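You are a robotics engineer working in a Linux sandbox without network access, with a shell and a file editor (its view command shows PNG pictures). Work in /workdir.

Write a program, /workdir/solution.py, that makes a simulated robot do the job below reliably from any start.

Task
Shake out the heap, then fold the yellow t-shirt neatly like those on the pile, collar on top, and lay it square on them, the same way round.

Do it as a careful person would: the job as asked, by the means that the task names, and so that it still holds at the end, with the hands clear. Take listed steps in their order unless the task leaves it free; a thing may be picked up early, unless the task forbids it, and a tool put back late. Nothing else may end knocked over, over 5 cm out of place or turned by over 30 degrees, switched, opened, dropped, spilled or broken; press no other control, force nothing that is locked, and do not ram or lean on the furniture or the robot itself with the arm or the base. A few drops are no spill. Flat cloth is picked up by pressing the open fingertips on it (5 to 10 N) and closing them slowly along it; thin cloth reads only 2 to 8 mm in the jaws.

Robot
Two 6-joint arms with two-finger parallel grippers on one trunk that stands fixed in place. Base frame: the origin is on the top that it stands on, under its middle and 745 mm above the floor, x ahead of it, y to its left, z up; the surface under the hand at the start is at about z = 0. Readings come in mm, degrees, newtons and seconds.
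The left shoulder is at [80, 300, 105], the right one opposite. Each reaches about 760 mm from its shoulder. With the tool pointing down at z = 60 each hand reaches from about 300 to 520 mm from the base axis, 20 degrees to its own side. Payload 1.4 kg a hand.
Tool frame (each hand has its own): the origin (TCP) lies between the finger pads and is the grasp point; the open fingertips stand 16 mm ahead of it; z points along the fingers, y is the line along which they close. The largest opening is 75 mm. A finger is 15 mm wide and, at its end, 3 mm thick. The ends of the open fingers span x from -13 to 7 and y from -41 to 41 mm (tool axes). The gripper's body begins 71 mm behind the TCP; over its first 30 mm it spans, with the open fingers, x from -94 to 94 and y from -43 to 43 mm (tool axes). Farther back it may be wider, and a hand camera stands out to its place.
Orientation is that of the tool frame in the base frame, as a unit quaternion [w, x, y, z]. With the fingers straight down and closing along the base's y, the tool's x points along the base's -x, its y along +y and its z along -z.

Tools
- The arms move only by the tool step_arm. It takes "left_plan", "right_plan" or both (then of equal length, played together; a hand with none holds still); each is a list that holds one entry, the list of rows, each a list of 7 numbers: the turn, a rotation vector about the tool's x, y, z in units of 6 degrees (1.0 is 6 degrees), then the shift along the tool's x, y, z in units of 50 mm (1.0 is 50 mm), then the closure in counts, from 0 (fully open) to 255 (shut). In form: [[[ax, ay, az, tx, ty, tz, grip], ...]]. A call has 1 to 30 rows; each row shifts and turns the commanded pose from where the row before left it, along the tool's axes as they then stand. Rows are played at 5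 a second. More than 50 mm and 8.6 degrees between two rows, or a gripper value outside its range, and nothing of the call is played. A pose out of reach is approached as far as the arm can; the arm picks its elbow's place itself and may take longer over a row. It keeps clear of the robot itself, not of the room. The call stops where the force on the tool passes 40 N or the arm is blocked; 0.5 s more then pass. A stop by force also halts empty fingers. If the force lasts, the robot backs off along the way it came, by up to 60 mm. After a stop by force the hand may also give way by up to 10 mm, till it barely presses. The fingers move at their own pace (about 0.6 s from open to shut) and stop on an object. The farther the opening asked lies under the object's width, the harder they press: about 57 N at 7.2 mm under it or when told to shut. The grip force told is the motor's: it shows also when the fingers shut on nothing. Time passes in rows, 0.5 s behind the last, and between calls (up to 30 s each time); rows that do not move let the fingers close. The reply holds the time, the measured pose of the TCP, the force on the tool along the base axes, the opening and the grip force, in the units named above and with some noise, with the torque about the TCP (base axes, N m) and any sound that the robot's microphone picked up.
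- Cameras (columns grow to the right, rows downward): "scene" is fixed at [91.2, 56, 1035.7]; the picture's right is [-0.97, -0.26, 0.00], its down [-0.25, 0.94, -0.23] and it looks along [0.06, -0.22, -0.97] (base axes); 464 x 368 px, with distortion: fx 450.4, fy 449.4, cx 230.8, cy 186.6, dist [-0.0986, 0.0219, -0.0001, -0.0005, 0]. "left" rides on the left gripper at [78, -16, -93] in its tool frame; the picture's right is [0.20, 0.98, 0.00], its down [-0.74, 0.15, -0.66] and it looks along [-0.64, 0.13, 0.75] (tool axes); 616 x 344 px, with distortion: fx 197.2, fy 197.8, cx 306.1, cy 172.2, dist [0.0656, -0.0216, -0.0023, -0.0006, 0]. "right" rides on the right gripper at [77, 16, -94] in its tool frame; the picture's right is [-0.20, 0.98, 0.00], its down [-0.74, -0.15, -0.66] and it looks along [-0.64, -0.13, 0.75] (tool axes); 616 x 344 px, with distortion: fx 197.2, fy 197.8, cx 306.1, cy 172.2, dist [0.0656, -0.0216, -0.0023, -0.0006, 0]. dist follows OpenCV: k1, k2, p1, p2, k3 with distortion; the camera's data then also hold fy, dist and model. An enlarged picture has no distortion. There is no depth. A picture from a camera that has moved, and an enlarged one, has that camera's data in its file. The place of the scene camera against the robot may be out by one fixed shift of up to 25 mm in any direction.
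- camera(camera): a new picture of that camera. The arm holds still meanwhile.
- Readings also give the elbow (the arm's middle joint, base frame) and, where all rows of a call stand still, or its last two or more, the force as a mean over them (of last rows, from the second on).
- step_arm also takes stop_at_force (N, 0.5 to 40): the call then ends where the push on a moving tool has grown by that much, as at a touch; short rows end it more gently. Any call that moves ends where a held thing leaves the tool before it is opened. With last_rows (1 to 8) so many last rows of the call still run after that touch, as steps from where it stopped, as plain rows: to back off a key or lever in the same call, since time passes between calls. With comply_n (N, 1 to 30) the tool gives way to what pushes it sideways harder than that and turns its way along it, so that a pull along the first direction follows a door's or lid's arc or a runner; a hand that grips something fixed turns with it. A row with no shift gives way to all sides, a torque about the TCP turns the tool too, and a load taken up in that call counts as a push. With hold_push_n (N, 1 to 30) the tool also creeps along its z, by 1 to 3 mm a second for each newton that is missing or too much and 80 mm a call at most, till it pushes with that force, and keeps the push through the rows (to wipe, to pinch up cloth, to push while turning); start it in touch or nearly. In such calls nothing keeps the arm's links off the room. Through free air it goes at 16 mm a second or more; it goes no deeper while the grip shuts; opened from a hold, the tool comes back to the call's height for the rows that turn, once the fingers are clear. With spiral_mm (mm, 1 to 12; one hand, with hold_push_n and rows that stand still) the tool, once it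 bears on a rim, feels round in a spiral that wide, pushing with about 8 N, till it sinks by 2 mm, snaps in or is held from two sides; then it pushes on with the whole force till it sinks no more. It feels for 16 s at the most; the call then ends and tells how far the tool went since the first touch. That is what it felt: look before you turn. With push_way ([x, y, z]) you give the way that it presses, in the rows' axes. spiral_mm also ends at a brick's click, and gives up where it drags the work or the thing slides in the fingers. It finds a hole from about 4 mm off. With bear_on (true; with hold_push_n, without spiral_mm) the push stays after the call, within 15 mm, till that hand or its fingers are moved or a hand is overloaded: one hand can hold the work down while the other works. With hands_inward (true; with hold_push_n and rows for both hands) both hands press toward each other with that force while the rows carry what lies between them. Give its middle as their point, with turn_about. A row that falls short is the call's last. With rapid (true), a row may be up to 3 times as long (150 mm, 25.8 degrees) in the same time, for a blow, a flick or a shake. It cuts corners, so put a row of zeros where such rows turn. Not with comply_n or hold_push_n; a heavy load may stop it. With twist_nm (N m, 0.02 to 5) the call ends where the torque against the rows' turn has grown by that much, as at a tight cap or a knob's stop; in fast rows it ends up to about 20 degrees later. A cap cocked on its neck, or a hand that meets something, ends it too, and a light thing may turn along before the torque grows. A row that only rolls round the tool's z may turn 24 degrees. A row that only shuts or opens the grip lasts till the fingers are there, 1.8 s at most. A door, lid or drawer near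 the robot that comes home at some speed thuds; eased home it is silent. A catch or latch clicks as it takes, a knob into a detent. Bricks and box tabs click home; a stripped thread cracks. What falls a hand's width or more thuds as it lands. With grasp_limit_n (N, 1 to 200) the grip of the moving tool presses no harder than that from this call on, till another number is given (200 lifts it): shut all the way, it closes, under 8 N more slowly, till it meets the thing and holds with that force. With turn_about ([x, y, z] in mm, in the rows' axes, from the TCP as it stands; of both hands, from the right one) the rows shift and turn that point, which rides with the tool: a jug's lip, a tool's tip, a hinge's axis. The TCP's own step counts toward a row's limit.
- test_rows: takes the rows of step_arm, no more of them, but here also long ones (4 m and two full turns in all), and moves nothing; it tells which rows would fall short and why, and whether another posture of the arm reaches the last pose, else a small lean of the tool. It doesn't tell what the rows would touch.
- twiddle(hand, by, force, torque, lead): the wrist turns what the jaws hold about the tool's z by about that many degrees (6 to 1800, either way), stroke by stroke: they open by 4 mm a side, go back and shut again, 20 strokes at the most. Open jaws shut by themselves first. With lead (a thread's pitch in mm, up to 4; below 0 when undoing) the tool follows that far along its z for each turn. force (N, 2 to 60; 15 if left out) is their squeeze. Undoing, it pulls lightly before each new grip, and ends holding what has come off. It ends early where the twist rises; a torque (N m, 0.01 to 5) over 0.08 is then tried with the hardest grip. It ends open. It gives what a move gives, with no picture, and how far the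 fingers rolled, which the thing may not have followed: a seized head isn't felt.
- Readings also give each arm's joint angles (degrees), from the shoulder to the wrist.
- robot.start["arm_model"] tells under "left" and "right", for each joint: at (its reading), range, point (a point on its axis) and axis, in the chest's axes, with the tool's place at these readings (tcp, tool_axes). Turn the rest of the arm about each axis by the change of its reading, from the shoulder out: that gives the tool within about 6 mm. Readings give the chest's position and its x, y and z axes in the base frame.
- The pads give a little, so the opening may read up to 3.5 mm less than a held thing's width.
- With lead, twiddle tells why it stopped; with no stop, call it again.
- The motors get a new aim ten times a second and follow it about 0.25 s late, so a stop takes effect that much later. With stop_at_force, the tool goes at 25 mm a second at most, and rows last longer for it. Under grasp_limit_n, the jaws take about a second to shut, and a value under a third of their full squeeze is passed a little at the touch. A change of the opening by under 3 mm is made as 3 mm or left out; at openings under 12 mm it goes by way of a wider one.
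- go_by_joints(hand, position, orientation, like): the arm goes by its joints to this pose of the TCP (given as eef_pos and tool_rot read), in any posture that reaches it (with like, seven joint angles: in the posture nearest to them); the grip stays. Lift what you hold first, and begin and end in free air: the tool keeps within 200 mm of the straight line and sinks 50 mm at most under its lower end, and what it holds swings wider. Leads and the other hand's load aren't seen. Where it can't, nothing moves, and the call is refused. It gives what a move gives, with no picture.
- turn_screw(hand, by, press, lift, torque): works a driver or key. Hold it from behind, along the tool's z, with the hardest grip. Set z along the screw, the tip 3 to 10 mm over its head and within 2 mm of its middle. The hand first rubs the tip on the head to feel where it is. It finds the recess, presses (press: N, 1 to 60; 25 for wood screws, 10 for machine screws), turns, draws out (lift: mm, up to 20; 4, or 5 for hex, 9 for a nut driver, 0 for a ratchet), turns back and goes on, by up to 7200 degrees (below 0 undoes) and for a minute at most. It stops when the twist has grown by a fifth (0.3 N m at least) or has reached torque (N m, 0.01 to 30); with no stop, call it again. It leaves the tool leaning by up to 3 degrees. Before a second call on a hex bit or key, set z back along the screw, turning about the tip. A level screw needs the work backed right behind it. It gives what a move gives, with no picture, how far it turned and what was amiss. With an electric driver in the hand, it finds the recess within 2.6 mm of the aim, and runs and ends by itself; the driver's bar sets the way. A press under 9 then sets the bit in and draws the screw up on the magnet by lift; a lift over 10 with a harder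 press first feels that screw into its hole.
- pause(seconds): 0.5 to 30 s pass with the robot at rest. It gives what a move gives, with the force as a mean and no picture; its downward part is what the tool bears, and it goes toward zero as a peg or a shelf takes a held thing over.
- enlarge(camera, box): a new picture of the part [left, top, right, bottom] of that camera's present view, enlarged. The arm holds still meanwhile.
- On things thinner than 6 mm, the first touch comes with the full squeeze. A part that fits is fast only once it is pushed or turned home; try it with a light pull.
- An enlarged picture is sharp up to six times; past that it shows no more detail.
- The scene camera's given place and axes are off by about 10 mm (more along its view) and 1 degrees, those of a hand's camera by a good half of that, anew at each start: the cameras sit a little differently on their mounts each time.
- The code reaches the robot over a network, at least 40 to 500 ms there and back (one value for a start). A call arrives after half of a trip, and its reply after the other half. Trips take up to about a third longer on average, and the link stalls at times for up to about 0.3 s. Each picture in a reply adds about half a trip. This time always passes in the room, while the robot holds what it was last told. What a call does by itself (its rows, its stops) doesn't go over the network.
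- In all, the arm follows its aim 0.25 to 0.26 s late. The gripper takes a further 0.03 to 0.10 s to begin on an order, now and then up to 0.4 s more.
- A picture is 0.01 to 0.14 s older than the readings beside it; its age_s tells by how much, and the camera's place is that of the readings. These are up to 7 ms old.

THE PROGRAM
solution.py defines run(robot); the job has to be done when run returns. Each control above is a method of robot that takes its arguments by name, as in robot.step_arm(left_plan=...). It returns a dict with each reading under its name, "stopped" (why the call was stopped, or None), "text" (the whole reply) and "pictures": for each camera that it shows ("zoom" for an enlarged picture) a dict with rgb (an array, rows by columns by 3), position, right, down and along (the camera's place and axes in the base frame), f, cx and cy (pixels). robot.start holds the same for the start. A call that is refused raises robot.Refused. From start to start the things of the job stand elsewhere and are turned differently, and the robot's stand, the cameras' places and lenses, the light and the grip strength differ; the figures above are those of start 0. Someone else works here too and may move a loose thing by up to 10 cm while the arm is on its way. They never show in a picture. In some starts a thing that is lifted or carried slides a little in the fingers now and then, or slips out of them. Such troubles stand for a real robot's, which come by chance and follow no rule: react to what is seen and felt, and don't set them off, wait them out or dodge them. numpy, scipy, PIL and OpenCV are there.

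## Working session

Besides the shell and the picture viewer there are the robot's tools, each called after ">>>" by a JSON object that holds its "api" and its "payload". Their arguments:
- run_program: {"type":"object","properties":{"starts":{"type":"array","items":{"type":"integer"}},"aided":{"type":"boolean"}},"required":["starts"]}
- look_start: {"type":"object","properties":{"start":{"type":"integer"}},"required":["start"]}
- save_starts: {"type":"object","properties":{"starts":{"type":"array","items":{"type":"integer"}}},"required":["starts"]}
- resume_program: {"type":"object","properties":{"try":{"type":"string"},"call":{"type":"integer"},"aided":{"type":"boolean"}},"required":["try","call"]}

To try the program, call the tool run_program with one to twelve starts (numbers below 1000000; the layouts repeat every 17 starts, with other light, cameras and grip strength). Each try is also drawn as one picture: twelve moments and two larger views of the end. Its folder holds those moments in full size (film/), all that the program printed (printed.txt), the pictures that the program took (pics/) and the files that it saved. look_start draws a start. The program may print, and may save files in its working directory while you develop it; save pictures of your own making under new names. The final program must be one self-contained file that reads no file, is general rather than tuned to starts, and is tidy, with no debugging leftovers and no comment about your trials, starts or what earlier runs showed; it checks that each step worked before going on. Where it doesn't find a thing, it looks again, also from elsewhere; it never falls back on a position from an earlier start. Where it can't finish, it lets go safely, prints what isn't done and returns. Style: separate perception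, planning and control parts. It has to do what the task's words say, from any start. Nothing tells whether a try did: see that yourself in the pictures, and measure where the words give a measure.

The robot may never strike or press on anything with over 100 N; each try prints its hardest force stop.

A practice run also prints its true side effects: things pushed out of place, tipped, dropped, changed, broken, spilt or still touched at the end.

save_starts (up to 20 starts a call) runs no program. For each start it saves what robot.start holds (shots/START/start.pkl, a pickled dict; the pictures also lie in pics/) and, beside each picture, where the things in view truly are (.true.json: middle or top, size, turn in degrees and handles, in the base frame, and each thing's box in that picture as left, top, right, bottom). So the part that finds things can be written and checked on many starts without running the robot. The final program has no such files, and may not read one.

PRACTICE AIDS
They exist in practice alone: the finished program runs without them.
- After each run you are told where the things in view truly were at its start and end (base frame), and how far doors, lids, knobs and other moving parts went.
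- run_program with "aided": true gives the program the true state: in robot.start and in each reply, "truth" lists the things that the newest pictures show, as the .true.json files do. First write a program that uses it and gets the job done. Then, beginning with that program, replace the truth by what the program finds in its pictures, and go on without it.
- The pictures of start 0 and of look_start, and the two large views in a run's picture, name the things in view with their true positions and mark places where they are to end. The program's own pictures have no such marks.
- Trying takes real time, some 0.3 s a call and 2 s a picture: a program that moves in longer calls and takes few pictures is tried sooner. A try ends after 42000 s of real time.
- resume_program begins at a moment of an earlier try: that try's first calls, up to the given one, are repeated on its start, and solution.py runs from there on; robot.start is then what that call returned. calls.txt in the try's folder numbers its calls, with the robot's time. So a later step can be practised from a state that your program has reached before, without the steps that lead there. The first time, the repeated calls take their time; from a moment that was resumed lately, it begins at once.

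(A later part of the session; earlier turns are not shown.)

```bash
cd /workdir; cat src/j_job.py src/f_station.py
```

```text
from h_moves import *
# =============================================================================
# The job
# =============================================================================

PACKET_TOP = PILE_TOP + 14.0
FLAT_FIT, FOLDED_FIT, EDGE_TOLERANCE = 0.62, 0.6, 25.0


class Job:
    def __init__(self, robot):
        self.station = Station(robot)
        self.handler = Handler(self.station)
        self.arms, self.cell = self.station.arms, self.station.cell
        self.cloth = self.shape = self.frame = self.fit = None
        self.pile_hand = self.pile_place = self.home = self.pile = None
        self.top, self.surveys, self.hem_span = (pink, PILE_TOP), [9, 7], None

    def prepare(self):
        self.pile_hand, glimpsed = self.station.spot_pile()
        self.cell.open_side = SIDE[self.pile_hand]
        area, centre = patch_in(self.station.view_from_above(self.pile_hand, glimpsed), *self.top)
        self.pile_place = centre if area else glimpsed
        self.station.robot.note('pile at', glimpsed, area, centre)  # DEV
        self.station.calibrate(self.pile_place)

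    def locate(self, shape, guess, shift=80, turn=25):
        """Looks at the shirt, which should have this shape, and tells how well it has."""
        self.cloth, self.shape = self.station.look(), shape
        self.frame, self.fit = match(self.cloth, shape, guess, shift, turn)
        self.station.robot.show(None, self.cloth.rgb, [], [self.cloth.outline, self.frame.place(shape)])  # DEV
        self.station.robot.note('located', self.station.robot.name, self.frame.origin, round(self.frame.heading, 1), round(self.fit, 2), self.cloth.area)  # DEV
        return self.fit

    def stage(self, number, name):  # DEV
        self.station.robot.stage, self.station.robot.name, self.station.robot.probing = number, name, bool(number)  # DEV
# DEV
    @staticmethod
    def check(fine, trouble):
        if not fine:
            raise Untidy(trouble)

    def insist(self, step, *arguments):
        """Takes a step; where the fingers miss the cloth, looks again and repeats it."""
        for _ in range(3):
            try:
                return step(*arguments)
            except Missed as trouble:
                self.station.robot.note('Missed', trouble)  # DEV
                if self.frame:
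                    self.locate(self.shape, self.frame, 110, 15)
        return step(*arguments)

    def hang_by_tips(self):
        self.cloth, self.frame = self.station.look(), None
        self.handler.shake_out([outer_grips(self.cloth)], self.cloth, BY_CUFFS)
        return self.locate(pattern(end=295), Frame([480, 45 * self.cell.open_side], 180))

    def hang_by_hem(self):
        self.handler.shake_out([hem_grips(self.cloth, self.frame)], self.cloth, BY_HEM)
        return self.locate(pattern(), Frame([155, 0], BY_HEM.slant * self.cell.open_side))

    def survey(self):
        if self.surveys:
            self.station.survey(self.cloth, self.frame, self.surveys.pop(0))
            self.locate(self.shape, self.frame, 30, 5)

    def spread_out(self):
        """Shakes the shirt out by its tips until its hem shows, and then by the hem until all of it lies flat."""
        skirt = self.frame and find_skirt(self.cloth, self.frame)
        for _ in range(7):
            if skirt:
                self.shape, self.frame = SKIRT, skirt
                self.survey()
                self.stage('1', 'hem')  # DEV
                with contextlib.suppress(NoWay, Missed):
                    if self.insist(self.hang_by_hem) > FLAT_FIT and abs(self.frame.heading) < 12:
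                        return self.survey()
                    skirt = find_skirt(self.cloth, self.frame)
                    continue
            self.stage('', 'cuff')  # DEV
            self.insist(self.hang_by_tips)
            skirt = find_skirt(self.cloth, self.frame)
        raise Setback("the shirt does not come to lie flat")

    def fold_by_hanging(self):
        side, hands = self.cell.open_side, (self.pile_hand, OTHER[self.pile_hand])
        self.handler.shake_out([dict(zip(hands, fold_line_grips(self.cloth, self.frame, side, inset)))
                                for inset in (15, 24, 35, 50)], self.cloth, BY_SIDE)
        return self.locate(pattern([-side]), Frame([325, 228 * side], -90 * side))

    def fold_side(self, side, folded):
        """Folds in what sticks out on one side, with both hands at once if they can."""
        moves = side_fold(self.cloth, self.frame, side)
        if not moves:
            return
        try:
            self.handler.carry(moves, self.cloth)
        except NoWay:
            self.station.robot.note('one by one')  # DEV
            for move in moves:
                self.handler.carry([move], self.cloth)
        self.locate(pattern(folded), self.frame, 20, 5)

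    def fold_sides(self):
        """Folds both sides over the back; a shirt that lies face up is turned over with the first of them."""
        side = self.cell.open_side
        if self.cloth.flower is None:
            self.stage('2', 'side')  # DEV
            self.insist(self.fold_side, side, [side])
            side = -side
        else:
            self.stage('2', 'sidehang')  # DEV
            self.check(self.insist(self.fold_by_hanging) > 0.45, "the shirt did not land flat when it was turned over")
        self.stage('3', 'side')  # DEV
        self.insist(self.fold_side, side, (1, -1))
        self.stage('', 'tuck')  # DEV
        for side in (-side, side):
            with contextlib.suppress(NoWay, Missed):
                self.insist(self.fold_side, side, (1, -1))
        self.check(self.fit > FOLDED_FIT, "the sides are not folded in straight")

    def fold_across(self):
        drag = (abs(self.frame.place([[SHOULDER, SIDE_FOLD], [SHOULDER, -SIDE_FOLD]])) - SHARED_REACH).max(initial=0)
        expected = Frame(self.frame.place([-drag, 0]), self.frame.heading)

        def aim():
            frame, fit = match(Cloth([self.station.scene_map()]), FOLDED[FOLDED[:, 0] > 325], expected, 50, 0)
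            self.station.robot.note('aim', drag, fit, frame.place([SHOULDER, 0]) - expected.place([SHOULDER, 0]))  # DEV
            return (frame.place([SHOULDER, 0]) - expected.place([SHOULDER, 0])) * (fit > 0.6)

        moves = cross_fold(self.cloth, self.frame, drag)
        self.hem_span = min(np.linalg.norm(moves[0][0].point - moves[1][0].point), 140.0)
        self.handler.carry(moves, self.cloth, 45.0, aim if drag else None)
        self.check(self.locate(FOLDED, expected, 50, 10) > FOLDED_FIT, "the hem did not come to lie on the shoulders")

    def see_top(self, place):
        colour, z = self.top
        return self.station.look_at_pile(self.pile_hand, place, colour, z - 6)

    def find_pile(self, place):
        """The frame of the pile that stands near a place."""
        for _ in range(3):
            top = self.see_top(place)
            if np.linalg.norm(top.centre - place) < 30:
                break
            place = top.centre
        pile, fit = folded_frame(top)
        self.station.robot.show('pile', top.rgb, [top.flower], [top.outline, pile.place(FOLDED)])  # DEV
        self.station.robot.note('pile', pile.place(FOLDED_MIDDLE), round(pile.heading, 1), round(fit, 2), top.area, pile.local(top.flower), self.station.robot.things())  # DEV
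        return pile

    def can_stack(self, pile):
        self.cell.pile = pile
        possible = any(carries(self.cell, self.arms.now, stacking(self.cloth, self.frame, self.hem_span, pile), 45.0))
        self.cell.pile = None
        return possible

    def slide_pile(self, goal):
        self.cell.pile = None
        self.handler.slide(self.pile_hand, sliding(self.cell, self.pile_hand, self.pile, goal, self.top[1]))
        self.pile = goal

    def fetch_pile(self):
        """Slides the pile to where both hands reach it."""
        self.home = self.pile = self.find_pile(self.pile_place)
        for goal in itertools.islice(filter(self.can_stack, pile_places(self.cloth, self.pile)), 3):
            self.station.robot.note('goal', goal.place(FOLDED_MIDDLE), goal.heading)  # DEV
            self.slide_pile(goal)
            self.pile = self.find_pile(goal.place(FOLDED_MIDDLE))
            if self.can_stack(self.pile):
                self.cell.pile = self.pile
                return
        raise NoWay("there is no place where both hands reach the pile")

    def lay_on(self):
        self.handler.carry(stacking(self.cloth, self.frame, self.hem_span, self.pile), self.cloth, 45.0)
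        self.top = (yellow, PACKET_TOP)

    def inspect(self):
        """Whether the shirt lies face up and square on the pile."""
        top = self.see_top(self.pile.place(FOLDED_MIDDLE))
        self.station.robot.show('top', top.rgb, [], [top.outline, self.pile.place(FOLDED)])  # DEV
        self.station.robot.note('margins', margins(top, self.pile), top.flower is not None and self.pile.local(top.flower), self.station.robot.things())  # DEV
        return top.flower is not None and abs(margins(top, self.pile)).max() < EDGE_TOLERANCE

    def smooth(self):
        for side in (1, -1):
            spread = Spread(self.pile.place([SHOULDER - 62, side * self.hem_span / 2]), self.pile.way([1, 0]), PACKET_TOP - 5)
            with contextlib.suppress(NoWay):
                self.handler.smooth(self.pile_hand, spread)

    def return_pile(self):
        """Slides the pile back to where it stood."""
        middle = self.pile.local(self.see_top(self.pile.place(FOLDED_MIDDLE)).centre)
        for _ in range(3):
            self.slide_pile(self.home)
            self.pile = Frame(self.see_top(self.home.place(FOLDED_MIDDLE)).centre, self.home.heading, middle)
            self.station.robot.note('back', self.pile.origin - self.home.origin, self.station.robot.things())  # DEV
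            if np.linalg.norm(self.pile.origin - self.home.origin) < 22:
                return
        raise Setback("the pile is not quite back in its place")

    def shake_and_fold(self):
        self.spread_out()
        self.fold_sides()
        self.stage('4', 'half')  # DEV
        self.insist(self.fold_across)

    def do(self):
        self.prepare()
        try:
            self.shake_and_fold()
        except Setback as trouble:
            print(f"Starting over: {trouble}.")
            self.station.robot.note('Setback', trouble)  # DEV
            self.handler.put_down()
            self.frame = None
            self.shake_and_fold()
        self.fetch_pile()
        self.stage('5', 'half')  # DEV
        self.insist(self.lay_on)
        self.inspect()  # DEV
        self.smooth()
        self.check(self.inspect(), "the shirt does not lie square on the pile")

    def tidy_up(self):
        self.handler.put_down()
        if self.pile is not self.home:
            self.return_pile()


def run(robot):
    job, troubles = Job(robot), []
    robot.job(job)  # DEV
    for part in (job.do, job.tidy_up, job.station.withdraw):
        try:
            part()
        except (Setback, robot.Refused) as trouble:
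            robot.trace()  # DEV
            troubles.append(str(trouble))
    print(f"Not done: {'; '.join(troubles)}." if troubles else "The shirt lies folded on the pile.")
from d_calib import *
from e_arms import *
from i_plans import *
# =============================================================================
# Control: looking and calibrating
# =============================================================================

GLANCES = ((380, 320, 90, 40), (360, 310, 105, 45), (380, 280, 45, 20))
SPOTS = ((385, 250, None), (370, 250, -90), (460, 240, 0), (470, 180, None), (430, 110, 80), (480, -40, -40),
         (320, -130, 30), (270, 30, -20), (380, 20, -90))


class Station:
    """The robot's senses and its basic moves."""

    def __init__(self, robot):
        self.robot = robot
        self.arms = Arms(robot)
        self.cell = self.arms.cell
        self.calibration = Calibration(View(robot.start["pictures"]["scene"]))

    def travel(self, targets, height=130.0, opening=None):
        """Brings empty hands to new poses over the top of what lies on the table."""
        legs = self.cell.route(self.arms.now, targets, height)
        if legs is None:
            raise NoWay(f"no clear path for the {' and '.join(targets)} hand")
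        for paths in legs:
            self.arms.play(paths, opening)

    def rise(self, hands, height=60.0):
        """Moves the hands straight up, or down if the height is below 0, as far as there is room."""
        for share in (1.0, 0.6, 0.3):
            with contextlib.suppress(NoWay):
                return self.arms.move({hand: [self.arms.now[hand] + share * height * UP] for hand in hands}, pace=20.0)

    def park(self, hands=tuple(SIDE)):
        away = {hand: park_pose(hand) for hand in hands if abs(self.arms.now[hand] - park_pose(hand)).max() > 25}
        if away:
            self.travel(away)

    def stand_clear(self, hand):
        """Takes both hands away from the pile while it stands before this one."""
        self.travel({hand: pose([300, 480 * SIDE[hand]], 170, 40 * SIDE[hand], 20), OTHER[hand]: park_pose(OTHER[hand])}, 170)

    def withdraw(self):
        self.travel({hand: park_pose(hand) + 100 * (side == self.cell.open_side) * UP for hand, side in SIDE.items()}, 170,
                    dict.fromkeys(SIDE, OPEN))

    def other_arm(self, hand):
        return self.cell.obstacle(OTHER[hand], self.arms.now[OTHER[hand]])

    def picture(self, camera):
        return self.robot.camera(camera=camera)["pictures"][camera]

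    def scene(self):
        return self.calibration.scene_view(self.picture("scene"))

    def zoom(self, scene, middle, scale):
        half = scene.size / scale / 2
        middle = np.clip(middle, half, scene.size - half)
        box = [int(round(v)) for v in (*(middle - half), *(middle + half))]
        return self.calibration.scene_view(self.robot.enlarge(camera="scene", box=box)["pictures"]["zoom"])

    def hand_view(self, hand):
        return self.calibration.hand_view(self.picture(hand), hand, self.arms.read(hand), self.arms.gap(hand))

    def view_from_above(self, hand, point, radius=PILE_RADIUS):
        for target in viewing_poses(self.cell, hand, point, radius, self.other_arm(hand)):
            with contextlib.suppress(NoWay):
                self.travel({hand: target}, 190, {hand: 0.0})
                return self.hand_view(hand)
        raise NoWay("the hand's camera cannot get over what it should see")

    def scene_map(self, colour=yellow, z=4.0, scale=3.2):
        """The level z, from the scene picture and enlarged tiles of the shirt of that colour."""
        scene = self.scene()
        pixels = scene.pixels(at_height(Cloth([TableMap([scene], z)], colour).outline, z))
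        low, high = np.maximum(pixels.min(0) - 6, 0), np.minimum(pixels.max(0) + 6, scene.size)
        counts = np.ceil((high - low) / (scene.size / scale - 3)).astype(int)
        tiles = [self.zoom(scene, low + (high - low) * (np.array(tile) + 0.5) / counts, scale) for tile in np.ndindex(*counts)]
        return TableMap([scene, *tiles], z)

    def look(self, close_ups=2):
        """The yellow shirt on the table; a hand's camera shows what the scene camera's view cuts off."""
        self.park()
        maps = [self.scene_map()]
        cloth = Cloth(maps)
        for _ in range(close_ups):
            cut = cloth.outline[largest_patch(~lookup(cloth.seen, cloth.outline))]
            if len(cut) < 25:
                break
            point = cut.mean(0) + 30 * unit(cut.mean(0) - cloth.centre)
            hand = "left" if point[1] + 100 * self.cell.open_side > 0 else "right"
            with contextlib.suppress(NoWay):
                maps.append(TableMap([self.view_from_above(hand, point, 70.0)]))
                cloth = Cloth(maps)
                self.park()
        return cloth

    def look_at_pile(self, hand, place, colour, z):
        """The top shirt of the pile near a place; that hand's camera shows what the scene camera cannot."""
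        maps, rim = [], place + PILE_RADIUS * direction(np.arange(0, 360, 30)).T
        if abs(place[1]) < 380:
            with contextlib.suppress(Setback):
                self.stand_clear(hand)
                maps.append(self.scene_map(colour, z))
        if not maps or not lookup(maps[0].seen, rim).all():
            maps.append(TableMap([self.view_from_above(hand, place)], z))
        return Cloth(maps, colour)

    def spot_pile(self):
        """Glances to both sides with the hand cameras; gives the hand on the pile's side and about where the pile is."""
        for x, y, spin, way in GLANCES:
            self.travel({hand: np.array([x, y * side, 150, spin * side, *(60 * direction(way * side))])
                         for hand, side in SIDE.items()})
            found = {hand: patch_in(View(self.picture(hand)), pink, PILE_TOP + 20) for hand in SIDE}
            self.robot.note('spotted', found)  # DEV
            hand = max(found, key=lambda hand: found[hand][0])
            if found[hand][0] > 3000:
                way = found[hand][1] - foot(hand)
                return hand, foot(hand) + np.clip(np.linalg.norm(way), 300, 400) * unit(way)
        raise Setback("the pile is nowhere to be seen")

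    def touch_table(self, hand):
        """Lowers the shut fingers until they meet the table."""
        above = self.arms.now[hand] - (tips_of(self.arms.now[hand])[2] - 34) * UP
        if self.arms.now[hand][2] > above[2] + 10:
            self.arms.move({hand: [above]}, pace=20.0, firm=[0])
        self.arms.play({hand: above - np.linspace(0, tips_of(above)[2] + 16, 12)[:, None] * UP}, stop_at_force=6)
        tcp, axes = self.arms.read(hand)
        if self.arms.reading["stopped"] and tcp[2] + FINGERTIP * axes[2, 2] < 30:
            self.calibration.add_touch(hand, (tcp, axes))

    def sight_fingertips(self, hand, scene):
        tool, tip = self.arms.read(hand), tips_of(self.arms.now[hand])
        if scene.shows(tip, 4):
            zoom = self.zoom(scene, scene.pixels(tip), 4.5)
            pixel = find_fingertips(zoom, *tool)
            if pixel is not None:
                self.calibration.add_sighting(hand, tool, zoom.rays(pixel)[0])

    def calibrate(self, pile):
        """Shows the fingertips to the scene camera and touches the table with them, clear of shirt and pile."""
        self.park()
        scene = self.scene()
        cloth = Cloth([TableMap([scene])])
        for hand, side in SIDE.items():
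            for x, y, way in SPOTS:
                spot = np.array([x, y * side])
                bare = lookup(cloth.inside, spot) < -85
                tip = np.array([*spot, (36.0 if way is None else 70.0) if bare else 150.0])
                if way is None:
                    target = on_tips(pose(spot, tip[2], bearing(spot - foot(hand)), 6.0)) if bare else None
                else:
                    target = showing_pose(self.cell, hand, tip, way * side, scene.position, self.other_arm(hand))
                if target is None:
                    continue
                balls = self.cell.obstacle(hand, target)[0]
                over = np.maximum(lookup(cloth.inside, balls) + 30, PILE_RADIUS - np.linalg.norm(balls[:, :2] - pile, axis=1))
                if bare and ((balls[:, 2] - BALL_RADII < 100) & (over + BALL_RADII > 0))[:-1].any():
                    bare, target = False, target + (150.0 - tip[2]) * UP
                with contextlib.suppress(Setback):
                    self.travel({hand: target}, opening={hand: 0.0})
                    if way is not None:
                        self.sight_fingertips(hand, scene)
                    if bare:
                        self.touch_table(hand)
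            self.park([hand])
        self.calibration.fit()
        self.arms.set_offsets(self.calibration.offsets)

    def survey(self, cloth, frame, count):
        """Betters the calibration by looking at the shirt's flat edge with the hands' cameras."""
        points, outward = flat_edge(cloth, frame)
        if len(points) < 25:
            return
        shots = {hand: [] for hand in SIDE}
        for hand in SIDE:
            for target in survey_poses(self.cell, hand, self.arms.now, points, outward, count):
                with contextlib.suppress(NoWay):
                    self.travel({hand: target}, 90, {hand: OPEN})
                    shots[hand].append((self.arms.read(hand), self.picture(hand)))
            self.park([hand])
        self.calibration.add_survey(shots, points, outward)
        self.arms.set_offsets(self.calibration.offsets)
        self.robot.keep('state', self.cell.offsets, self.calibration.values)  # DEV
        self.robot.note('survey', [len(e) for e in self.calibration.evidence.values()], self.calibration.values * Calibration.SPREAD)  # DEV
```

```bash
cd /workdir; grep -n "def stacking" -A32 tmp/src018/i_plans.py; grep -n "def cross_fold" -A22 tmp/src018/i_plans.py; grep -n "def pile_places\|def pile_goal" -A16 tmp/src018/*.py; cat src/dev.py; cat solution.py
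```

```text
136:def stacking(cloth, frame, pile):
137-    """The moves that lift the folded shirt by its fold and lay it on the pile, its other face up."""
138-    grips = end_grips(cloth, frame, CROSS_FOLD, 8)
139-    held = frame.local([grip.point for grip in grips])
140-    middle, turn = held.mean(0), wrap(pile.heading + 180 - frame.heading)
141-    end = (middle[0] + CROSS_FOLD + END_DEPTH) / 2
142-    lift = [(*frame.place(middle + [ahead, 0]), z, 0) for ahead, z in ((8, 35), (55, 125), (90, 255))]
143-    lay = [(*pile.place([end + ahead, 0]), PILE_TOP + z, turn)
144-           for ahead, z in ((230, 205), (225, 155), (130, 105), (50, 52), (0, 22))]
145-    course = np.vstack([lift, np.linspace(lift[-1], lay[0], 5)[1:-1], lay])
146-    return [(grip, course + [(*turned([0, v - middle[1]], frame.heading + angle), 0, 0) for angle in course[:, 3]])
147-            for grip, (_, v) in zip(grips, held)]
148-
149-
150-def sequence(*stages):
151-    return {hand: [stage[hand] for stage in stages] for hand in stages[0]}
152-
153-
154-def pinches(cell, now, grips):
155-    """For each way round of the hands, the poses in which they can make their grips, as (cost, poses), cheapest first."""
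156-    ways = [[(hand, grip.choices(cell, hand, spin)) for spin in grip.spins(hand)] for hand, grip in grips.items()]
157-    return [cell.matches(dict(choices), now) for choices in itertools.product(*ways)]
158-
159-
160-def along_course(hand, closed, end, course):
161-    """Poses along a course, changing evenly from the one at the pinch to the one at its end."""
162-    travel = np.cumsum(np.linalg.norm(np.diff(np.vstack([closed[:3], course[:, :3]]), axis=0), axis=1))
163-    total, poses = course[-1, 3], []
164-    for (*point, turn), share in zip(course[:-1], travel / travel[-1]):
165-        heading = bearing(point[:2] - foot(hand))
166-        spin = (1 - share) * (closed[3] + turn) + share * (end[3] + turn - total)
167-        lean = (1 - share) * turned(closed[4:], turn) + share * turned(end[4:], turn - total)
168-        poses.append([*point, np.clip(spin, heading - 104, heading + 104), *lean])
128:def cross_fold(cloth, frame):
129-    """The moves that lay the hem over to the shoulders."""
130-    grips = end_grips(cloth, frame, 0.0, 4)
131-    held = frame.local([grip.point for grip in grips])
132-    return [fold_over(grip, frame.place([2 * (CROSS_FOLD - 4) - u, v - held[:, 1].mean()]), 19.0)
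133-            for grip, (u, v) in zip(grips, held)]
134-
135-
136-def stacking(cloth, frame, pile):
137-    """The moves that lift the folded shirt by its fold and lay it on the pile, its other face up."""
138-    grips = end_grips(cloth, frame, CROSS_FOLD, 8)
139-    held = frame.local([grip.point for grip in grips])
140-    middle, turn = held.mean(0), wrap(pile.heading + 180 - frame.heading)
141-    end = (middle[0] + CROSS_FOLD + END_DEPTH) / 2
142-    lift = [(*frame.place(middle + [ahead, 0]), z, 0) for ahead, z in ((8, 35), (55, 125), (90, 255))]
143-    lay = [(*pile.place([end + ahead, 0]), PILE_TOP + z, turn)
144-           for ahead, z in ((230, 205), (225, 155), (130, 105), (50, 52), (0, 22))]
145-    course = np.vstack([lift, np.linspace(lift[-1], lay[0], 5)[1:-1], lay])
146-    return [(grip, course + [(*turned([0, v - middle[1]], frame.heading + angle), 0, 0) for angle in course[:, 3]])
147-            for grip, (_, v) in zip(grips, held)]
148-
149-
150-def sequence(*stages):
tmp/src018/i_plans.py:305:def pile_places(cloth, frame, home):
tmp/src018/i_plans.py-306-    """Places beside the folded shirt to which the pile could be slid, best first."""
tmp/src018/i_plans.py-307-    side = np.sign(home.origin[1])
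tmp/src018/i_plans.py-308-    heading = home.heading - wrap(home.heading, 180) + 6
tmp/src018/i_plans.py-309-    corners = FOLDED_MIDDLE + BOARD / 2 * [[1, 1], [1, -1], [-1, 1], [-1, -1]]
tmp/src018/i_plans.py-310-    for x, turn in itertools.product((390, 415, 365), (0, 12, -12, 24)):
tmp/src018/i_plans.py-311-        edge = (cloth.outline[:, 1] * side).max() - (Frame([x, 0], heading + turn, FOLDED_MIDDLE).place(corners)[:, 1] * side).min()
tmp/src018/i_plans.py-312-        yield Frame([x, side * max(edge + 22, 240)], heading + turn, FOLDED_MIDDLE)
tmp/src018/i_plans.py-313-
tmp/src018/i_plans.py-314-
tmp/src018/i_plans.py-315-def sliding(cell, hand, start, goal, z):
tmp/src018/i_plans.py-316-    """Poses that press on the pile's middle and take it from one frame to another, round the front of the arm's foot."""
tmp/src018/i_plans.py-317-    first, last = start.place(FOLDED_MIDDLE), goal.place(FOLDED_MIDDLE)
tmp/src018/i_plans.py-318-    outer = max(first, last, key=lambda point: abs(point[1]))
tmp/src018/i_plans.py-319-    corner = [np.clip(290.0, outer[0], max(first[0], last[0])), outer[1]]
tmp/src018/i_plans.py-320-    travel = np.r_[0, np.cumsum(np.linalg.norm(np.diff([first, corner, last], axis=0), axis=1) + 1e-6)]
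tmp/src018/i_plans.py-321-    shares = np.linspace(0, 1, 2 + int(travel[-1] / 45))
import os,time,json,pickle,sys,traceback
import numpy as np
np.set_printoptions(precision=1,suppress=True,linewidth=220)
def start_no():
    import re
    return int(re.search(r'start(\d+)',os.getcwd()).group(1))
class Log:
    """wraps robot: logs every call to log.txt"""
    def __init__(s,robot):
        s._r=robot; s.start=robot.start; s.Refused=robot.Refused; s.t0=time.time(); s.n=0; s.f=open('log.txt','w'); s.truth=robot.start.get('truth'); s.recs=open('recs.pkl','wb')
    def note(s,*a):
        print('#',*a,file=s.f,flush=True)
    def keep(s,*a):
        with open('keep.pkl','ab') as f: pickle.dump((s.n,)+a,f)
    def show(s,name,rgb,marks=(),lines=()):
        import cv2
        name=name or s.name
        im=np.ascontiguousarray(rgb[120:,420:1380][::-1,::-1,::-1]); cv2.imwrite(f'map_{s.n:03d}_{name}.png',im)
        with open('maps.pkl','ab') as f: pickle.dump((f'map_{s.n:03d}_{name}.png',marks,lines,s.truth),f)
    probing=False; name='x'; stage='0'
    def trace(s): s.note(traceback.format_exc())
    def job(s,J):
        import b_sight
        s.scene_probe=lambda name: s.show('p'+s.stage,b_sight.TableMap([J.station.scene()]).rgb); dry(J)
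    def things(s): return things(s)
    def probe(s,name,hands,scene=False):
        if not s.probing: return
        import cv2
        for h in hands:
            im=s.camera(camera=h)['pictures'][h]['rgb']; cv2.imwrite(f'probe_{s.stage}_{name}_{h}.jpg',im[...,::-1])
        if scene: s.scene_probe(name)
    def __getattr__(s,name):
        fn=getattr(s._r,name)
        def call(**kw):
            r=fn(**kw); s.n+=1
            o=f"{s.n} {name} real={time.time()-s.t0:.0f} t={r.get('time_s')} "+' '.join(f'{k}={len(v[0]) if k.endswith("plan") else v}' for k,v in kw.items())
            for h in ('left','right'):
                if h+'_plan' in kw and h+'_eef_pos' in r:
                    o+=f" | {h[0]} {np.round(r[h+'_eef_pos'],1).tolist()} F={np.round(r[h+'_contact_force']).astype(int).tolist()} gap={r[h+'_finger_gap']}"
            if r.get('stopped'): o+=' STOP '+r['stopped'][:90]
            ex=[l for l in r['text'].split('\n') if not l.startswith(('left_','right_','left joints','right joints','hardest','stops so','chest','time_s','taken','stopped')) and 'times' not in l]
            if ex: o+=' TEXT '+'; '.join(ex)
            if r.get('truth') and r.get('pictures'):
                s.truth=r['truth']
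                for t in r['truth']:
                    if 'yellow' in t['name']: o+=f" TRUE own={np.array(t['own_corners']).astype(int).tolist()} neck={np.array(t['neck']).astype(int).tolist()} open={t['lies_open']} top={t['top_z']}"
            print(o,file=s.f,flush=True)
            pickle.dump((s.n,name,kw,{k:v for k,v in r.items() if k!='pictures'}),s.recs); s.recs.flush()
            return r
        return call
    def shirt(s):
        return [t for t in s.truth if 'yellow' in t['name']][0]
def guarded(fn):
    def run(robot):
        r=Log(robot)
        try: fn(r)
        except Exception: r.note(traceback.format_exc())
        print(' '*2500)
    return run
def stream(f):
    f=open(f,'rb'); o=[]
    while True:
        try:o.append(pickle.load(f))
        except EOFError: return o
def dry(J):
    """in a dry run, the looks give a made-up shirt near the expected place"""
    if 'tmp' not in os.getcwd(): return
    sys.path.insert(0,'/workdir/tmp'); import lm,j_job as j
    rng=np.random.default_rng(start_no()); g=lm.side_of(start_no())
    t=[t for t in J.station.robot.start['truth'] if 'pink' in t['name']] or [dict(centre=[55,583],yaw=-104)]; home=j.Frame(np.array(t[0]['centre'][:2]),t[0]['yaw']+90,j.FOLDED_MIDDLE)
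    def jog(F,k=1): return j.Frame(F.place([200,0])+rng.normal(0,8*k,2),F.heading+rng.normal(0,2.5*k),[200,0])
    def locate(points,guess,*a):
        name=J.station.robot.name; J.shape=points
        J.station.park(); J.frame=jog(guess,.2 if a else 1); J.cloth=lm.synth(j.pattern(end=295) if points is j.SKIRT else points if np.ptp(points[:,0])<350 else j.pattern([k for k in (1,-1) if (points[:,1]*k).max()<120]),J.frame,g>0 and name=='hem'); J.station.robot.note('located',name); J.fit=.95; return .95
    def see_top(place):
        abs(place[1])<380 and J.station.stand_clear(J.pile_hand); (abs(place[1])>380 or start_no()%2) and J.station.view_from_above(J.pile_hand,place); return lm.synth(j.FOLDED,jog(J.pile) if J.pile else home,True)
    J.station.robot.scene_probe=lambda n:0; j.match=lambda c,p,guess,*a:(jog(guess),.9); j.find_skirt=lambda c,f:f
    J.locate=locate; J.see_top=see_top; j.Cloth.has_left=lambda *a:False; j.Calibration.add_survey=lambda *a:0
    import f_station; j.patch_in=f_station.patch_in=lambda v,*a:(2e4*(v.position[1]*g>0),home.place(j.FOLDED_MIDDLE))
def things(robot):
    return [(t['name'][7:10],*t['centre'][:2],t.get('yaw',t.get('top_z'))) for t in robot.truth or []]
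import sys; sys.path.insert(0,'/workdir/src')
import j_job
from dev import *
@guarded
def run(robot):
    j_job.run(robot)
```

```bash
cd /workdir; cat src/c_reach.py src/e_arms.py
```

```text
from g_shirt import *
# =============================================================================
# Planning: the arms' reach and paths
# =============================================================================
# A pose is (x, y, z, spin, lean_x, lean_y): the tool points down, is spun about the
# vertical, and is then leant so that the fingers point towards (lean_x, lean_y).

UPPER_ARM, FOREARM, FOREARM_OFFSET, WRIST_LINK = 264.0, 245.0, 60.0, 74.0
TOOL_LENGTH, TOOL_OFFSET, FINGERTIP, OPEN = 166.3, 44.0, 16.0, 75.0
SHOULDER_HEIGHT, SHOULDER_OFFSET = 105.0, 20.0
JOINT_LIMITS = np.array([[-140.0, -60.0, 0.0, -85.5, -78.0, -115.0], [140.0, 115.0, 170.0, 85.5, 78.0, 115.0]])
UP = np.array([0.0, 0.0, 1.0, 0.0, 0.0, 0.0])
LEAN_STEP = 6.0
LEANS = np.stack(np.meshgrid(*[np.arange(-120.0, 121.0, LEAN_STEP)] * 2, indexing="ij"), -1)


def foot(hand):
    return np.array([60.0, 300.0 * SIDE[hand]])


def pose(xy, z, spin, tilt=0.0):
    """A pose whose fingers close along a level line, tilted about that line."""
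    return np.array([xy[0], xy[1], z, spin, *(tilt * direction(spin))])


def tool_axes(poses):
    poses = np.asarray(poses, float)
    flat = poses.reshape(-1, 6)
    spin = np.radians(flat[:, 3])
    down = np.zeros((len(flat), 3, 3))
    down[:, 0, 0], down[:, 1, 0] = -np.cos(spin), -np.sin(spin)
    down[:, 0, 1], down[:, 1, 1] = -np.sin(spin), np.cos(spin)
    down[:, 2, 2] = -1.0
    lean = Rotation.from_rotvec(np.c_[flat[:, 5], -flat[:, 4], np.zeros(len(flat))], degrees=True)
    return (lean.as_matrix() @ down).reshape(poses.shape[:-1] + (3, 3))


def on_tips(poses):
    """The poses moved back so that the fingertips, not the TCP, are at their points."""
    poses = np.array(poses, float)
    axes = tool_axes(poses)
    poses[..., :3] -= FINGERTIP * axes[..., 2]
    poses[..., 2] += 5.5 * abs(axes[..., 2, 0])
    return poses


def tips_of(poses):
    return poses[..., :3] + FINGERTIP * tool_axes(poses)[..., 2]


def stroked(poses, shift, cant):
    """The poses with their fingertips shifted along the line of closing, and canted farther that way."""
    line, poses = direction(poses[..., 3] + 90).T, poses.copy()
    poses[..., :2] += (shift - FINGERTIP * np.radians(cant)) * line
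    poses[..., 4:] += cant * line
    return poses


def pose_from_axes(position, axes, near_spin):
    lean = unit(axes[:2, 2]) * np.degrees(np.arccos(np.clip(-axes[2, 2], -1, 1)))
    down = Rotation.from_rotvec([-lean[1], lean[0], 0.0], degrees=True).as_matrix() @ axes
    return np.array([*position, near_spin + wrap(bearing(-down[:2, 0]) - near_spin), *lean])


def dot(a, b):
    return np.einsum("...i,...i", a, b)


def arm_plane(swing):
    """The level directions along and across the arm, and a function for the directions in its plane."""
    out = np.stack([np.cos(swing), np.sin(swing), np.zeros_like(swing)], -1)
    across = np.stack([-out[..., 1], out[..., 0], out[..., 2]], -1)
    return out, across, lambda angle: np.sin(angle)[..., None] * out + np.cos(angle)[..., None] * UP[:3]


def joint_angles(hand, tcp, axes):
    """Inverse kinematics: the six joint angles in radians, and the room left to full stretch and to the arm's axis."""
    x, y, z = axes[..., 0], axes[..., 1], axes[..., 2]
    rel = tcp - TOOL_OFFSET * x - TOOL_LENGTH * z - [*foot(hand), SHOULDER_HEIGHT]
    swing = np.arctan2(rel[..., 1], rel[..., 0])
    out, across, ray = arm_plane(swing)
    pitch = np.arctan2(-z[..., 2], dot(z, out))
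    radius = np.hypot(rel[..., 0], rel[..., 1])
    r, h = radius - SHOULDER_OFFSET - WRIST_LINK * np.cos(pitch), rel[..., 2] + WRIST_LINK * np.sin(pitch)
    span, fore = np.hypot(r, h), np.hypot(FOREARM, FOREARM_OFFSET)
    bend = np.arccos(np.clip((span**2 - UPPER_ARM**2 - fore**2) / (2 * UPPER_ARM * fore), -1, 1))
    shoulder = np.arctan2(r, h) - np.arctan2(fore * np.sin(bend), UPPER_ARM + fore * np.cos(bend))
    elbow = bend + np.arctan2(FOREARM_OFFSET, FOREARM)
    back = ray(pitch)
    angles = [swing, shoulder, elbow, pitch - shoulder - elbow + np.pi / 2, np.arcsin(np.clip(dot(z, across), -1, 1)),
              np.arctan2(dot(y, back), -dot(x, back))]
    return np.stack(angles, -1), np.minimum((UPPER_ARM + fore - 5 - span) / 2, (radius - 70) / 4)


def linkage(hand, angles):
    """Forward kinematics: the TCP, the tool's axes, and the centres of balls that cover the arm."""
    swing, shoulder, elbow, nod, yaw, roll = np.moveaxis(angles, -1, 0)
    out, across, ray = arm_plane(swing)
    base = np.array([*foot(hand), SHOULDER_HEIGHT])
    joint = base + SHOULDER_OFFSET * out + UPPER_ARM * ray(shoulder)
    along, ahead, back = ray(shoulder + elbow), ray(shoulder + elbow + nod), ray(shoulder + elbow + nod - np.pi / 2)
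    bar = joint + FOREARM_OFFSET * ray(shoulder + elbow - np.pi / 2)
    wrist = bar + FOREARM * along + WRIST_LINK * ahead
    yaw, roll = yaw[..., None], roll[..., None]
    z, aside = np.cos(yaw) * ahead + np.sin(yaw) * across, np.cos(yaw) * across - np.sin(yaw) * ahead
    x, y = np.sin(roll) * aside - np.cos(roll) * back, np.cos(roll) * aside + np.sin(roll) * back
    tcp = wrist + TOOL_OFFSET * x + TOOL_LENGTH * z
    balls = [joint, bar + 54 * along, bar + 140 * along, bar + FOREARM * along, wrist + 65 * back, wrist,
             tcp - TOOL_OFFSET * x - 100 * z, tcp + 78 * x - 16 * SIDE[hand] * y - 93 * z, tcp - 20 * x - 45 * z,
             (base + joint) / 2]
    return tcp, np.stack([x, y, z], -1), np.stack(balls, -2)


def offset_tool(hand, tcp, axes, offsets):
    """Where the tool is when each joint is turned on by its offset."""
    angles = joint_angles(hand, tcp, axes)[0]
    moved, turned_axes, _ = linkage(hand, angles + offsets)
    return tcp + moved - linkage(hand, angles)[0], turned_axes


BALL_RADII = np.array([57.0, 50.0, 42.0, 48.0, 44.0, 40.0, 58.0, 30.0, 38.0, 48.0])
ARM_GAP = 22.0
HAND_BALLS, HAND_RADII, CAMERA_BALL = slice(6, 9), np.array([60.0, 30.0, 55.0]), 7


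def resample(path, ticks):
    return np.stack([np.interp(ticks, np.arange(len(path)), column) for column in path.T], 1)


class Cell:
    """The space that the arms keep to: off the wall ahead, the mast, and the wall and shelf at the sides."""
    FRONT, BACK, FLANK = 630.0, -170.0, 425.0
    EAVES, HEADROOM = 188.0, np.array([400.0, 388.0, 378.0, 372.0, 362.0, 362.0, 345.0, 380.0, 365.0, 400.0])

    def __init__(self):
        self.open_side, self.pile = 0.0, None
        self.offsets = {hand: np.zeros(6) for hand in SIDE}

    def clearance(self, hand, balls):
        x, y, z = balls[..., 0], balls[..., 1], balls[..., 2]
        aside = np.where(y * self.open_side > 0, 0.0, abs(y)) + BALL_RADII
        room = np.minimum.reduce([
            self.FRONT - x - BALL_RADII, x - BALL_RADII - self.BACK, self.FLANK - aside,
            np.maximum(self.EAVES - aside, self.HEADROOM - z), np.hypot(x, y) - BALL_RADII - 35.0, z - BALL_RADII + 8.0])
        if self.pile:
            beside = np.maximum(abs(self.pile.local(balls[..., :2]) - FOLDED_MIDDLE) - FOLDED_SIZE / 2, 0)
            room = np.minimum(room, np.hypot(np.linalg.norm(beside, axis=-1), np.maximum(z - PILE_TOP, 0)) - BALL_RADII + 4.0)
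        grip = balls[..., HAND_BALLS, :]
        x, y, z = grip[..., 0], grip[..., 1], grip[..., 2]
        base = np.array([*foot(hand), 105.0])
        upper = balls[..., :1, :] - base
        share = np.clip(((grip - base) * upper).sum(-1) / (upper**2).sum(-1), 0, 1)
        beyond_plate = np.maximum(abs(np.stack([x, abs(y), z], -1) - [60.0, 300.0, 0.0]) - [36.0, 100.0, 20.0], 0)
        own = np.minimum.reduce([
            np.linalg.norm(grip - base - share[..., None] * upper, axis=-1) - 72.0,
            np.hypot(np.hypot(x - 60.0, abs(y) - 300.0), np.maximum(z - 105.0, 0)) - 76.0,
            np.linalg.norm(beyond_plate, axis=-1) - 38.0,
            np.hypot(np.maximum(np.hypot(x, y) - 55.0, 0), np.maximum(z - 30.0, 0)) - 35.0]) - HAND_RADII
        return np.minimum(room.min(-1), own.min(-1))

    def strain(self, hand, poses, other=None):
        """0 where a pose is comfortable, 1 at the edge of what is allowed, and more beyond it."""
        angles, room = joint_angles(hand, poses[..., :3], tool_axes(poses))
        motors = np.degrees(angles - self.offsets[hand])
        room = np.minimum(room, np.minimum(motors - JOINT_LIMITS[0], JOINT_LIMITS[1] - motors).min(-1))
        balls = linkage(hand, angles)[2]
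        gap = self.clearance(hand, balls)
        if other is not None:
            centres, radii = other
            square = ((balls**2).sum(-1)[..., None] + (centres**2).sum(-1)[..., None, :]
                      - 2 * balls @ np.swapaxes(centres, -1, -2))
            between = np.sqrt(np.maximum(square, 0)) - BALL_RADII[:, None] - radii
            gap = np.minimum(gap, between.min((-1, -2)) - ARM_GAP)
        return np.maximum(np.maximum(1 - room / 5.0, 1 - gap / 10.0), 0.0)

    @staticmethod
    def obstacle(hand, poses):
        return linkage(hand, joint_angles(hand, poses[..., :3], tool_axes(poses))[0])[2], BALL_RADII

    def choices(self, hand, tip, spin, slack=(0, 0), cants=(0.0,), lean=(0.0, 0.0), stroke=(0.0, 0.0)):
        """Poses with the fingertips at a point that can also make a stroke along the line of closing.

        Gives pairs of poses, before and after that, and their costs, cheapest first. A cant raises one of the fingers.
        """
        heading = bearing(tip[:2] - foot(hand))
        spins, tilt, cant = np.reshape(np.meshgrid(spin + np.arange(min(slack), max(slack) + 1, 9), range(-52, 45, 8), cants), (3, -1))
        leans = tilt * direction(spins) + cant * direction(spins + 90)
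        poses = on_tips(np.c_[np.tile(tip, (len(spins), 1)), spins, leans.T])
        pairs = np.stack([poses, stroked(poses, *stroke) - 4 * UP], 1)
        strain = self.strain(hand, pairs).max(1)
        cost = (4 * strain**2 + 1.5 * np.minimum(self.strain(hand, pairs[:, 1] + 70 * UP), 1) + ((spins - spin) / 27)**2
                + ((poses[:, 4:] - lean)**2).sum(1) / 40**2 + ((spins - heading) / 110)**2)
        order = [k for k in np.argsort(cost) if strain[k] < 0.85 and abs(spins[k] - heading) < 160]
        return pairs[order], cost[order]

    def gaps(self, lefts, rights):
        """The gap between the arms for each pose of the left hand with each pose of the right one."""
        others = self.obstacle("right", rights)[0].reshape(-1, 3)
        return np.array([(cdist(balls, others).reshape(len(balls), len(rights), -1) - BALL_RADII[:, None, None] - BALL_RADII)
                         .min((0, 2)) for balls in self.obstacle("left", lefts)[0]])

    def matches(self, choices, now):
        """Ways to pick one pose for each hand with the arms clear of each other, as (cost, poses), cheapest first."""
        both = {hand: choices.get(hand, (np.tile(now[hand], (1, 2, 1)), np.zeros(1))) for hand in SIDE}
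        (lefts, left_cost), (rights, right_cost) = both.values()
        if not len(lefts) or not len(rights):
            return []
        gap = np.minimum(*(self.gaps(lefts[:, k], rights[:, k]) for k in (0, 1)))
        cost = np.where(gap > ARM_GAP + 3, left_cost[:, None] + right_cost + np.maximum(2.5 - gap / 20, 0), np.inf)
        best = zip(*np.unravel_index(np.argsort(cost, axis=None)[:40], cost.shape))
        return [(cost[i, j], {hand: both[hand][0][k, 0] for hand, k in zip(SIDE, (i, j)) if hand in choices})
                for i, j in best if np.isfinite(cost[i, j])]

    def lean_path(self, hand, path, firm, other):
        """Leans the tool along a path as little as is needed; `firm` marks poses to be kept as they are."""
        if self.strain(hand, path, other).max() < 0.7:
            return path
        shape = LEANS.shape[:2]
        effort = (LEANS**2).sum(-1) / 900.0
        steps = [(i, j) for i in (-1, 0, 1) for j in (-1, 0, 1)]
        pinned = np.flatnonzero(firm)
        total, trace = np.zeros(shape), []
        for k, p in enumerate(path):
            trial = np.broadcast_to(p, shape + (6,)).copy()
            trial[..., 4:] += LEANS
            usable = abs(LEANS).max(-1) <= LEAN_STEP * abs(pinned - k).min()
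            usable &= (np.linalg.norm(trial[..., 4:], axis=-1) < 112) & (trial[..., 4:] @ unit(p[:2] - foot(hand)) > -45)
            usable |= effort == 0
            strain = self.strain(hand, trial[usable], (other[0][k], other[1]))
            cost = np.full(shape, 1e9)
            cost[usable] = effort[usable] + 10 * strain**2 + 300 * np.maximum(strain - 0.8, 0)
            padded = np.pad(total, 1, constant_values=1e12)
            options = np.stack([padded[1 + i:1 + i + shape[0], 1 + j:1 + j + shape[1]] + 1.0 * (i * i + j * j)
                                for i, j in steps])
            trace.append(options.argmin(0))
            total = cost + options.min(0)
        node, leans = np.unravel_index(total.argmin(), shape), []
        for came in trace[::-1]:
            leans.append(LEANS[node])
            node = tuple(np.add(node, steps[came[node]]))
        rough, smooth = path.copy(), path.copy()
        rough[:, 4:] += leans[::-1]
        smooth[:, 4:] += ndimage.gaussian_filter1d(np.array(leans[::-1]), 1.2, axis=0, mode="nearest")
        fine = (self.strain(hand, smooth, other) < np.maximum(self.strain(hand, rough, other), 0.8)) & ~firm
        return np.where(fine[:, None], smooth, rough)

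    def worst_strain(self, now, paths):
        """The highest strain on the paths, not counting a strain that they start with and ease."""
        worst = 0.0
        for hand, path in paths.items():
            strain = self.strain(hand, path, self.obstacle(OTHER[hand], paths.get(OTHER[hand], now[OTHER[hand]])))
            eased = np.flatnonzero(strain <= 0.9)
            worst = max(worst, strain[eased[0] if len(eased) else -1:].max(), 2 * (strain.max() - max(strain[0], 0.5)))
        return worst

    def plan(self, now, keys, firm_keys=(), step=16.0):
        """Fine paths through each moving hand's key poses, where the keys lie on them, and their worst strain."""
        keys = {hand: np.vstack([now[hand], *way]) for hand, way in keys.items()}
        counts = np.ceil(np.maximum(spacing(keys, step, step / 2), 1e-3))
        marks = np.r_[0, np.cumsum(counts)].astype(int)
        ticks = np.arange(marks[-1] + 1)
        firm = np.isin(ticks, [0, *marks[1:][list(firm_keys)]])
        paths = {hand: np.tile(now[hand], (len(ticks), 1)) for hand in SIDE}
        for hand, way in keys.items():
            paths[hand] = resample(way, np.interp(ticks, marks, np.arange(len(marks))))
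        order = sorted(keys, key=lambda hand: SIDE[hand] * self.open_side)
        for hand in order:
            other = paths[OTHER[hand]]
            first_of_two = len(order) == 2 and hand == order[0]
            obstacle = (other[:, None, :3], np.array([55.0])) if first_of_two else self.obstacle(OTHER[hand], other)
            paths[hand] = self.lean_path(hand, paths[hand], firm, obstacle)
        if len(order) == 2 and self.worst_strain(now, paths) > 1.0:
            for hand in order:
                paths[hand] = self.lean_path(hand, paths[hand], firm, self.obstacle(OTHER[hand], paths[OTHER[hand]]))
        paths = {hand: paths[hand] for hand in keys}
        return paths, marks, self.worst_strain(now, paths)

    def rows(self, now, keys, firm_keys, pace, turn_pace):
        """Clear paths with one pose a row, or None. `pace` is in mm a row: one value, or one for each key."""
        for step in (16.0, 7.0):
            paths, marks, strain = self.plan(now, keys, firm_keys, step)
            if strain <= 1.0:
                break
        else:
            return None
        for slowing in (1.0, 0.6, 0.35):
            ticks = [0.0]
            for first, last, speed in zip(marks, marks[1:], np.broadcast_to(pace, len(marks) - 1)):
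                part = {hand: path[first:last + 1] for hand, path in paths.items()}
                length = np.r_[0, np.cumsum(spacing(part, speed, turn_pace) + 1e-9)] / slowing
                ticks += list(first + np.interp(np.linspace(0, length[-1], max(int(length[-1] + 0.95), 1) + 1)[1:],
                                                length, np.arange(len(length))))
            coarse = {hand: resample(path, ticks) for hand, path in paths.items()}
            between = {hand: resample(path, np.arange(0, len(path) - 0.9, 0.25)) for hand, path in coarse.items()}
            if self.worst_strain(now, between) <= 1.1:
                return coarse
        return paths

    def hop(self, now, targets, height, detour):
        keys = {}
        for hand, target in targets.items():
            first, last = (p + max(height - p[2], 0.0) * UP for p in (now[hand], target))
            middle = (first + last) / 2
            middle[:2] += detour * ([420.0, 130.0 * SIDE[hand]] - middle[:2])
            keys[hand] = [first, middle, last, target]
        fresh = [k for k in range(4) if k == 3 or (detour or k != 1) and any(
            abs(way[k] - (way[3] if k else now[hand])).max() > 1 for hand, way in keys.items())]
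        return self.rows(now, {hand: [way[k] for k in fresh] for hand, way in keys.items()}, [-1], 85.0, 20.0)

    def route(self, now, targets, height):
        """Legs that bring empty hands to their targets, together or one after the other, or None."""
        for level, detour in ((height, 0.0), (0.7 * height, 0.0), (height, 1.0), (0.7 * height, 0.7), (0.0, 0.0), (0.0, 0.7)):
            paths = self.hop(now, targets, level, detour)
            if paths is not None:
                return [paths]
        for hand in targets if len(targets) == 2 else ():
            first = self.route(now, {hand: targets[hand]}, height)
            second = first and self.route({**now, hand: targets[hand]}, {OTHER[hand]: targets[OTHER[hand]]}, height)
            if second:
                return first + second
        return None


def spacing(paths, pace, turn_pace):
    """How many rows each step of these simultaneous paths takes."""
    steps = np.array([np.diff(path, axis=0) for path in paths.values()])
    return np.maximum(np.linalg.norm(steps[..., :3], axis=-1) / pace,
                      np.linalg.norm(steps[..., 3:], axis=-1) / turn_pace).max(0)
from c_reach import *
# =============================================================================
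# Control: the arms
# =============================================================================


class Arms:
    """Keeps the commanded poses of both hands and plays planned paths."""

    def __init__(self, robot):
        self.robot = robot
        self.cell = Cell()
        self.reading = robot.start
        self.aim = {hand: self.read(hand) for hand in SIDE}
        self.now = {hand: self.true_pose(hand, self.aim[hand], 0.0) for hand in SIDE}
        self.opening = {hand: OPEN for hand in SIDE}

    def read(self, hand):
        """The TCP and the tool's axes as the motors tell them."""
        return (np.array(self.reading[hand + "_eef_pos"]),
                Rotation.from_quat(self.reading[hand + "_tool_rot"], scalar_first=True).as_matrix())

    def true_pose(self, hand, tool, near_spin):
        return pose_from_axes(*offset_tool(hand, *tool, self.cell.offsets[hand]), near_spin)

    def measured(self, hand):
        return self.true_pose(hand, self.read(hand), self.now[hand][3])

    def set_offsets(self, offsets):
        self.cell.offsets = offsets
        self.now = {hand: self.true_pose(hand, self.aim[hand], self.now[hand][3]) for hand in SIDE}

    def gap(self, hand):
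        return self.reading[hand + "_finger_gap"]

    def force(self, hand):
        return np.array(self.reading[hand + "_contact_force"])

    def move(self, keys, pace=70.0, firm=(), opening=None, turn_pace=20.0, **options):
        """Moves the hands through their key poses, `pace` mm a row."""
        paths = self.cell.rows(self.now, keys, firm, pace, turn_pace)
        if paths is None:
            raise NoWay(f"no clear path for the {' and '.join(keys)} hand")
        self.play(paths, opening, **options)

    def play(self, paths, opening=None, **options):
        """Plays paths that begin at the present poses; `opening` gives a hand one opening, or one a row."""
        count = len(next(iter(paths.values()))) - 1
        gaps = {hand: np.broadcast_to((opening or {}).get(hand, self.opening[hand]), count) for hand in paths}
        done, restarts = 0, 0
        while done < count:
            part = {hand: np.vstack([self.now[hand], path[done + 1:done + 25]]) for hand, path in paths.items()}
            played, trouble = self.send(part, {hand: gaps[hand][done:done + 24] for hand in paths}, options)
            done += played
            if trouble and "left the tool" in trouble and restarts < 5:
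                restarts += 1
            elif trouble and "stop_at_force" in options:
                return
            elif trouble and "out of reach" in trouble and restarts < 5:
                restarts, done = restarts + 1, done + 1
            elif trouble:
                raise (Bumped if "force" in trouble else Setback)(trouble)

    def send(self, paths, gaps, options):
        """One call of step_arm: gives the number of rows that were played in full, and what cut it short."""
        cuts = np.ceil(spacing(paths, 140.0, 18.0) * 0.8 + 1e-6)
        for path in paths.values():
            turns = Rotation.from_matrix(tool_axes(path))
            cuts = np.maximum.reduce([cuts, np.ceil(np.degrees((turns[:-1].inv() * turns[1:]).magnitude()) / 23.5),
                                      np.ceil(np.linalg.norm(np.diff(path[:, :3], axis=0), axis=1) / 140.0)])
        cuts = cuts[np.cumsum(cuts) <= 30]
        ticks = np.interp(np.arange(cuts.sum() + 1), np.r_[0, np.cumsum(cuts)], np.arange(len(cuts) + 1))
        rows, aims = {}, {}
        for hand, path in paths.items():
            path = resample(path, ticks)
            points, axes = offset_tool(hand, path[:, :3], tool_axes(path), -self.cell.offsets[hand])
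            points[0], axes[0] = self.aim[hand]
            aims[hand], turns = (points[-1], axes[-1]), Rotation.from_matrix(axes)
            rows[hand] = np.c_[(turns[:-1].inv() * turns[1:]).as_rotvec(degrees=True) / 6.0,
                               turns[:-1].inv().apply(np.diff(points, axis=0)) / 50.0,
                               np.round(255 * (1 - np.clip(gaps[hand][ticks[:-1].astype(int)] / OPEN, 0, 1)))]
        every = np.vstack(list(rows.values()))
        if np.linalg.norm(every[:, :3], axis=1).max() > 1.42 or np.linalg.norm(every[:, 3:6], axis=1).max() > 0.99:
            options = dict(options, rapid=True)
        self.reading = self.robot.step_arm(**{hand + "_plan": [part.tolist()] for hand, part in rows.items()}, **options)
        short = [line for line in self.reading["text"].splitlines() if "out of reach" in line]
        trouble = self.reading["stopped"] or (short[0] if short else None)
        played = len(cuts)
        if trouble:
            row = re.search(r"row (\d+)", trouble)
            played = int(ticks[min(int(row.group(1)), len(ticks) - 1) - 1]) if row else played - 1
        for hand, path in paths.items():
            self.aim[hand] = self.read(hand) if trouble else aims[hand]
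            self.now[hand] = self.measured(hand) if trouble else path[played].copy()
            self.opening[hand] = float(gaps[hand][min(played, len(cuts) - 1)])
        return played, trouble

    def grip(self, opening, **options):
        self.play({hand: np.tile(self.now[hand], (2, 1)) for hand in opening}, opening, **options)

    def settle(self, hand):
        """Sets the robot's aim to the pose kept here, from which it has crept while pushing."""
        tcp, axes = self.aim[hand]
        try:
            self.reading = self.robot.go_by_joints(
                hand=hand, position=tcp.tolist(), orientation=Rotation.from_matrix(axes).as_quat(scalar_first=True).tolist(),
                like=self.reading[hand + "_joint angles"])
        except self.robot.Refused as refusal:
            self.robot.note('refused', refusal)  # DEV
            self.aim[hand] = (self.read(hand)[0], axes)
            self.now[hand] = self.true_pose(hand, self.aim[hand], self.now[hand][3])
```

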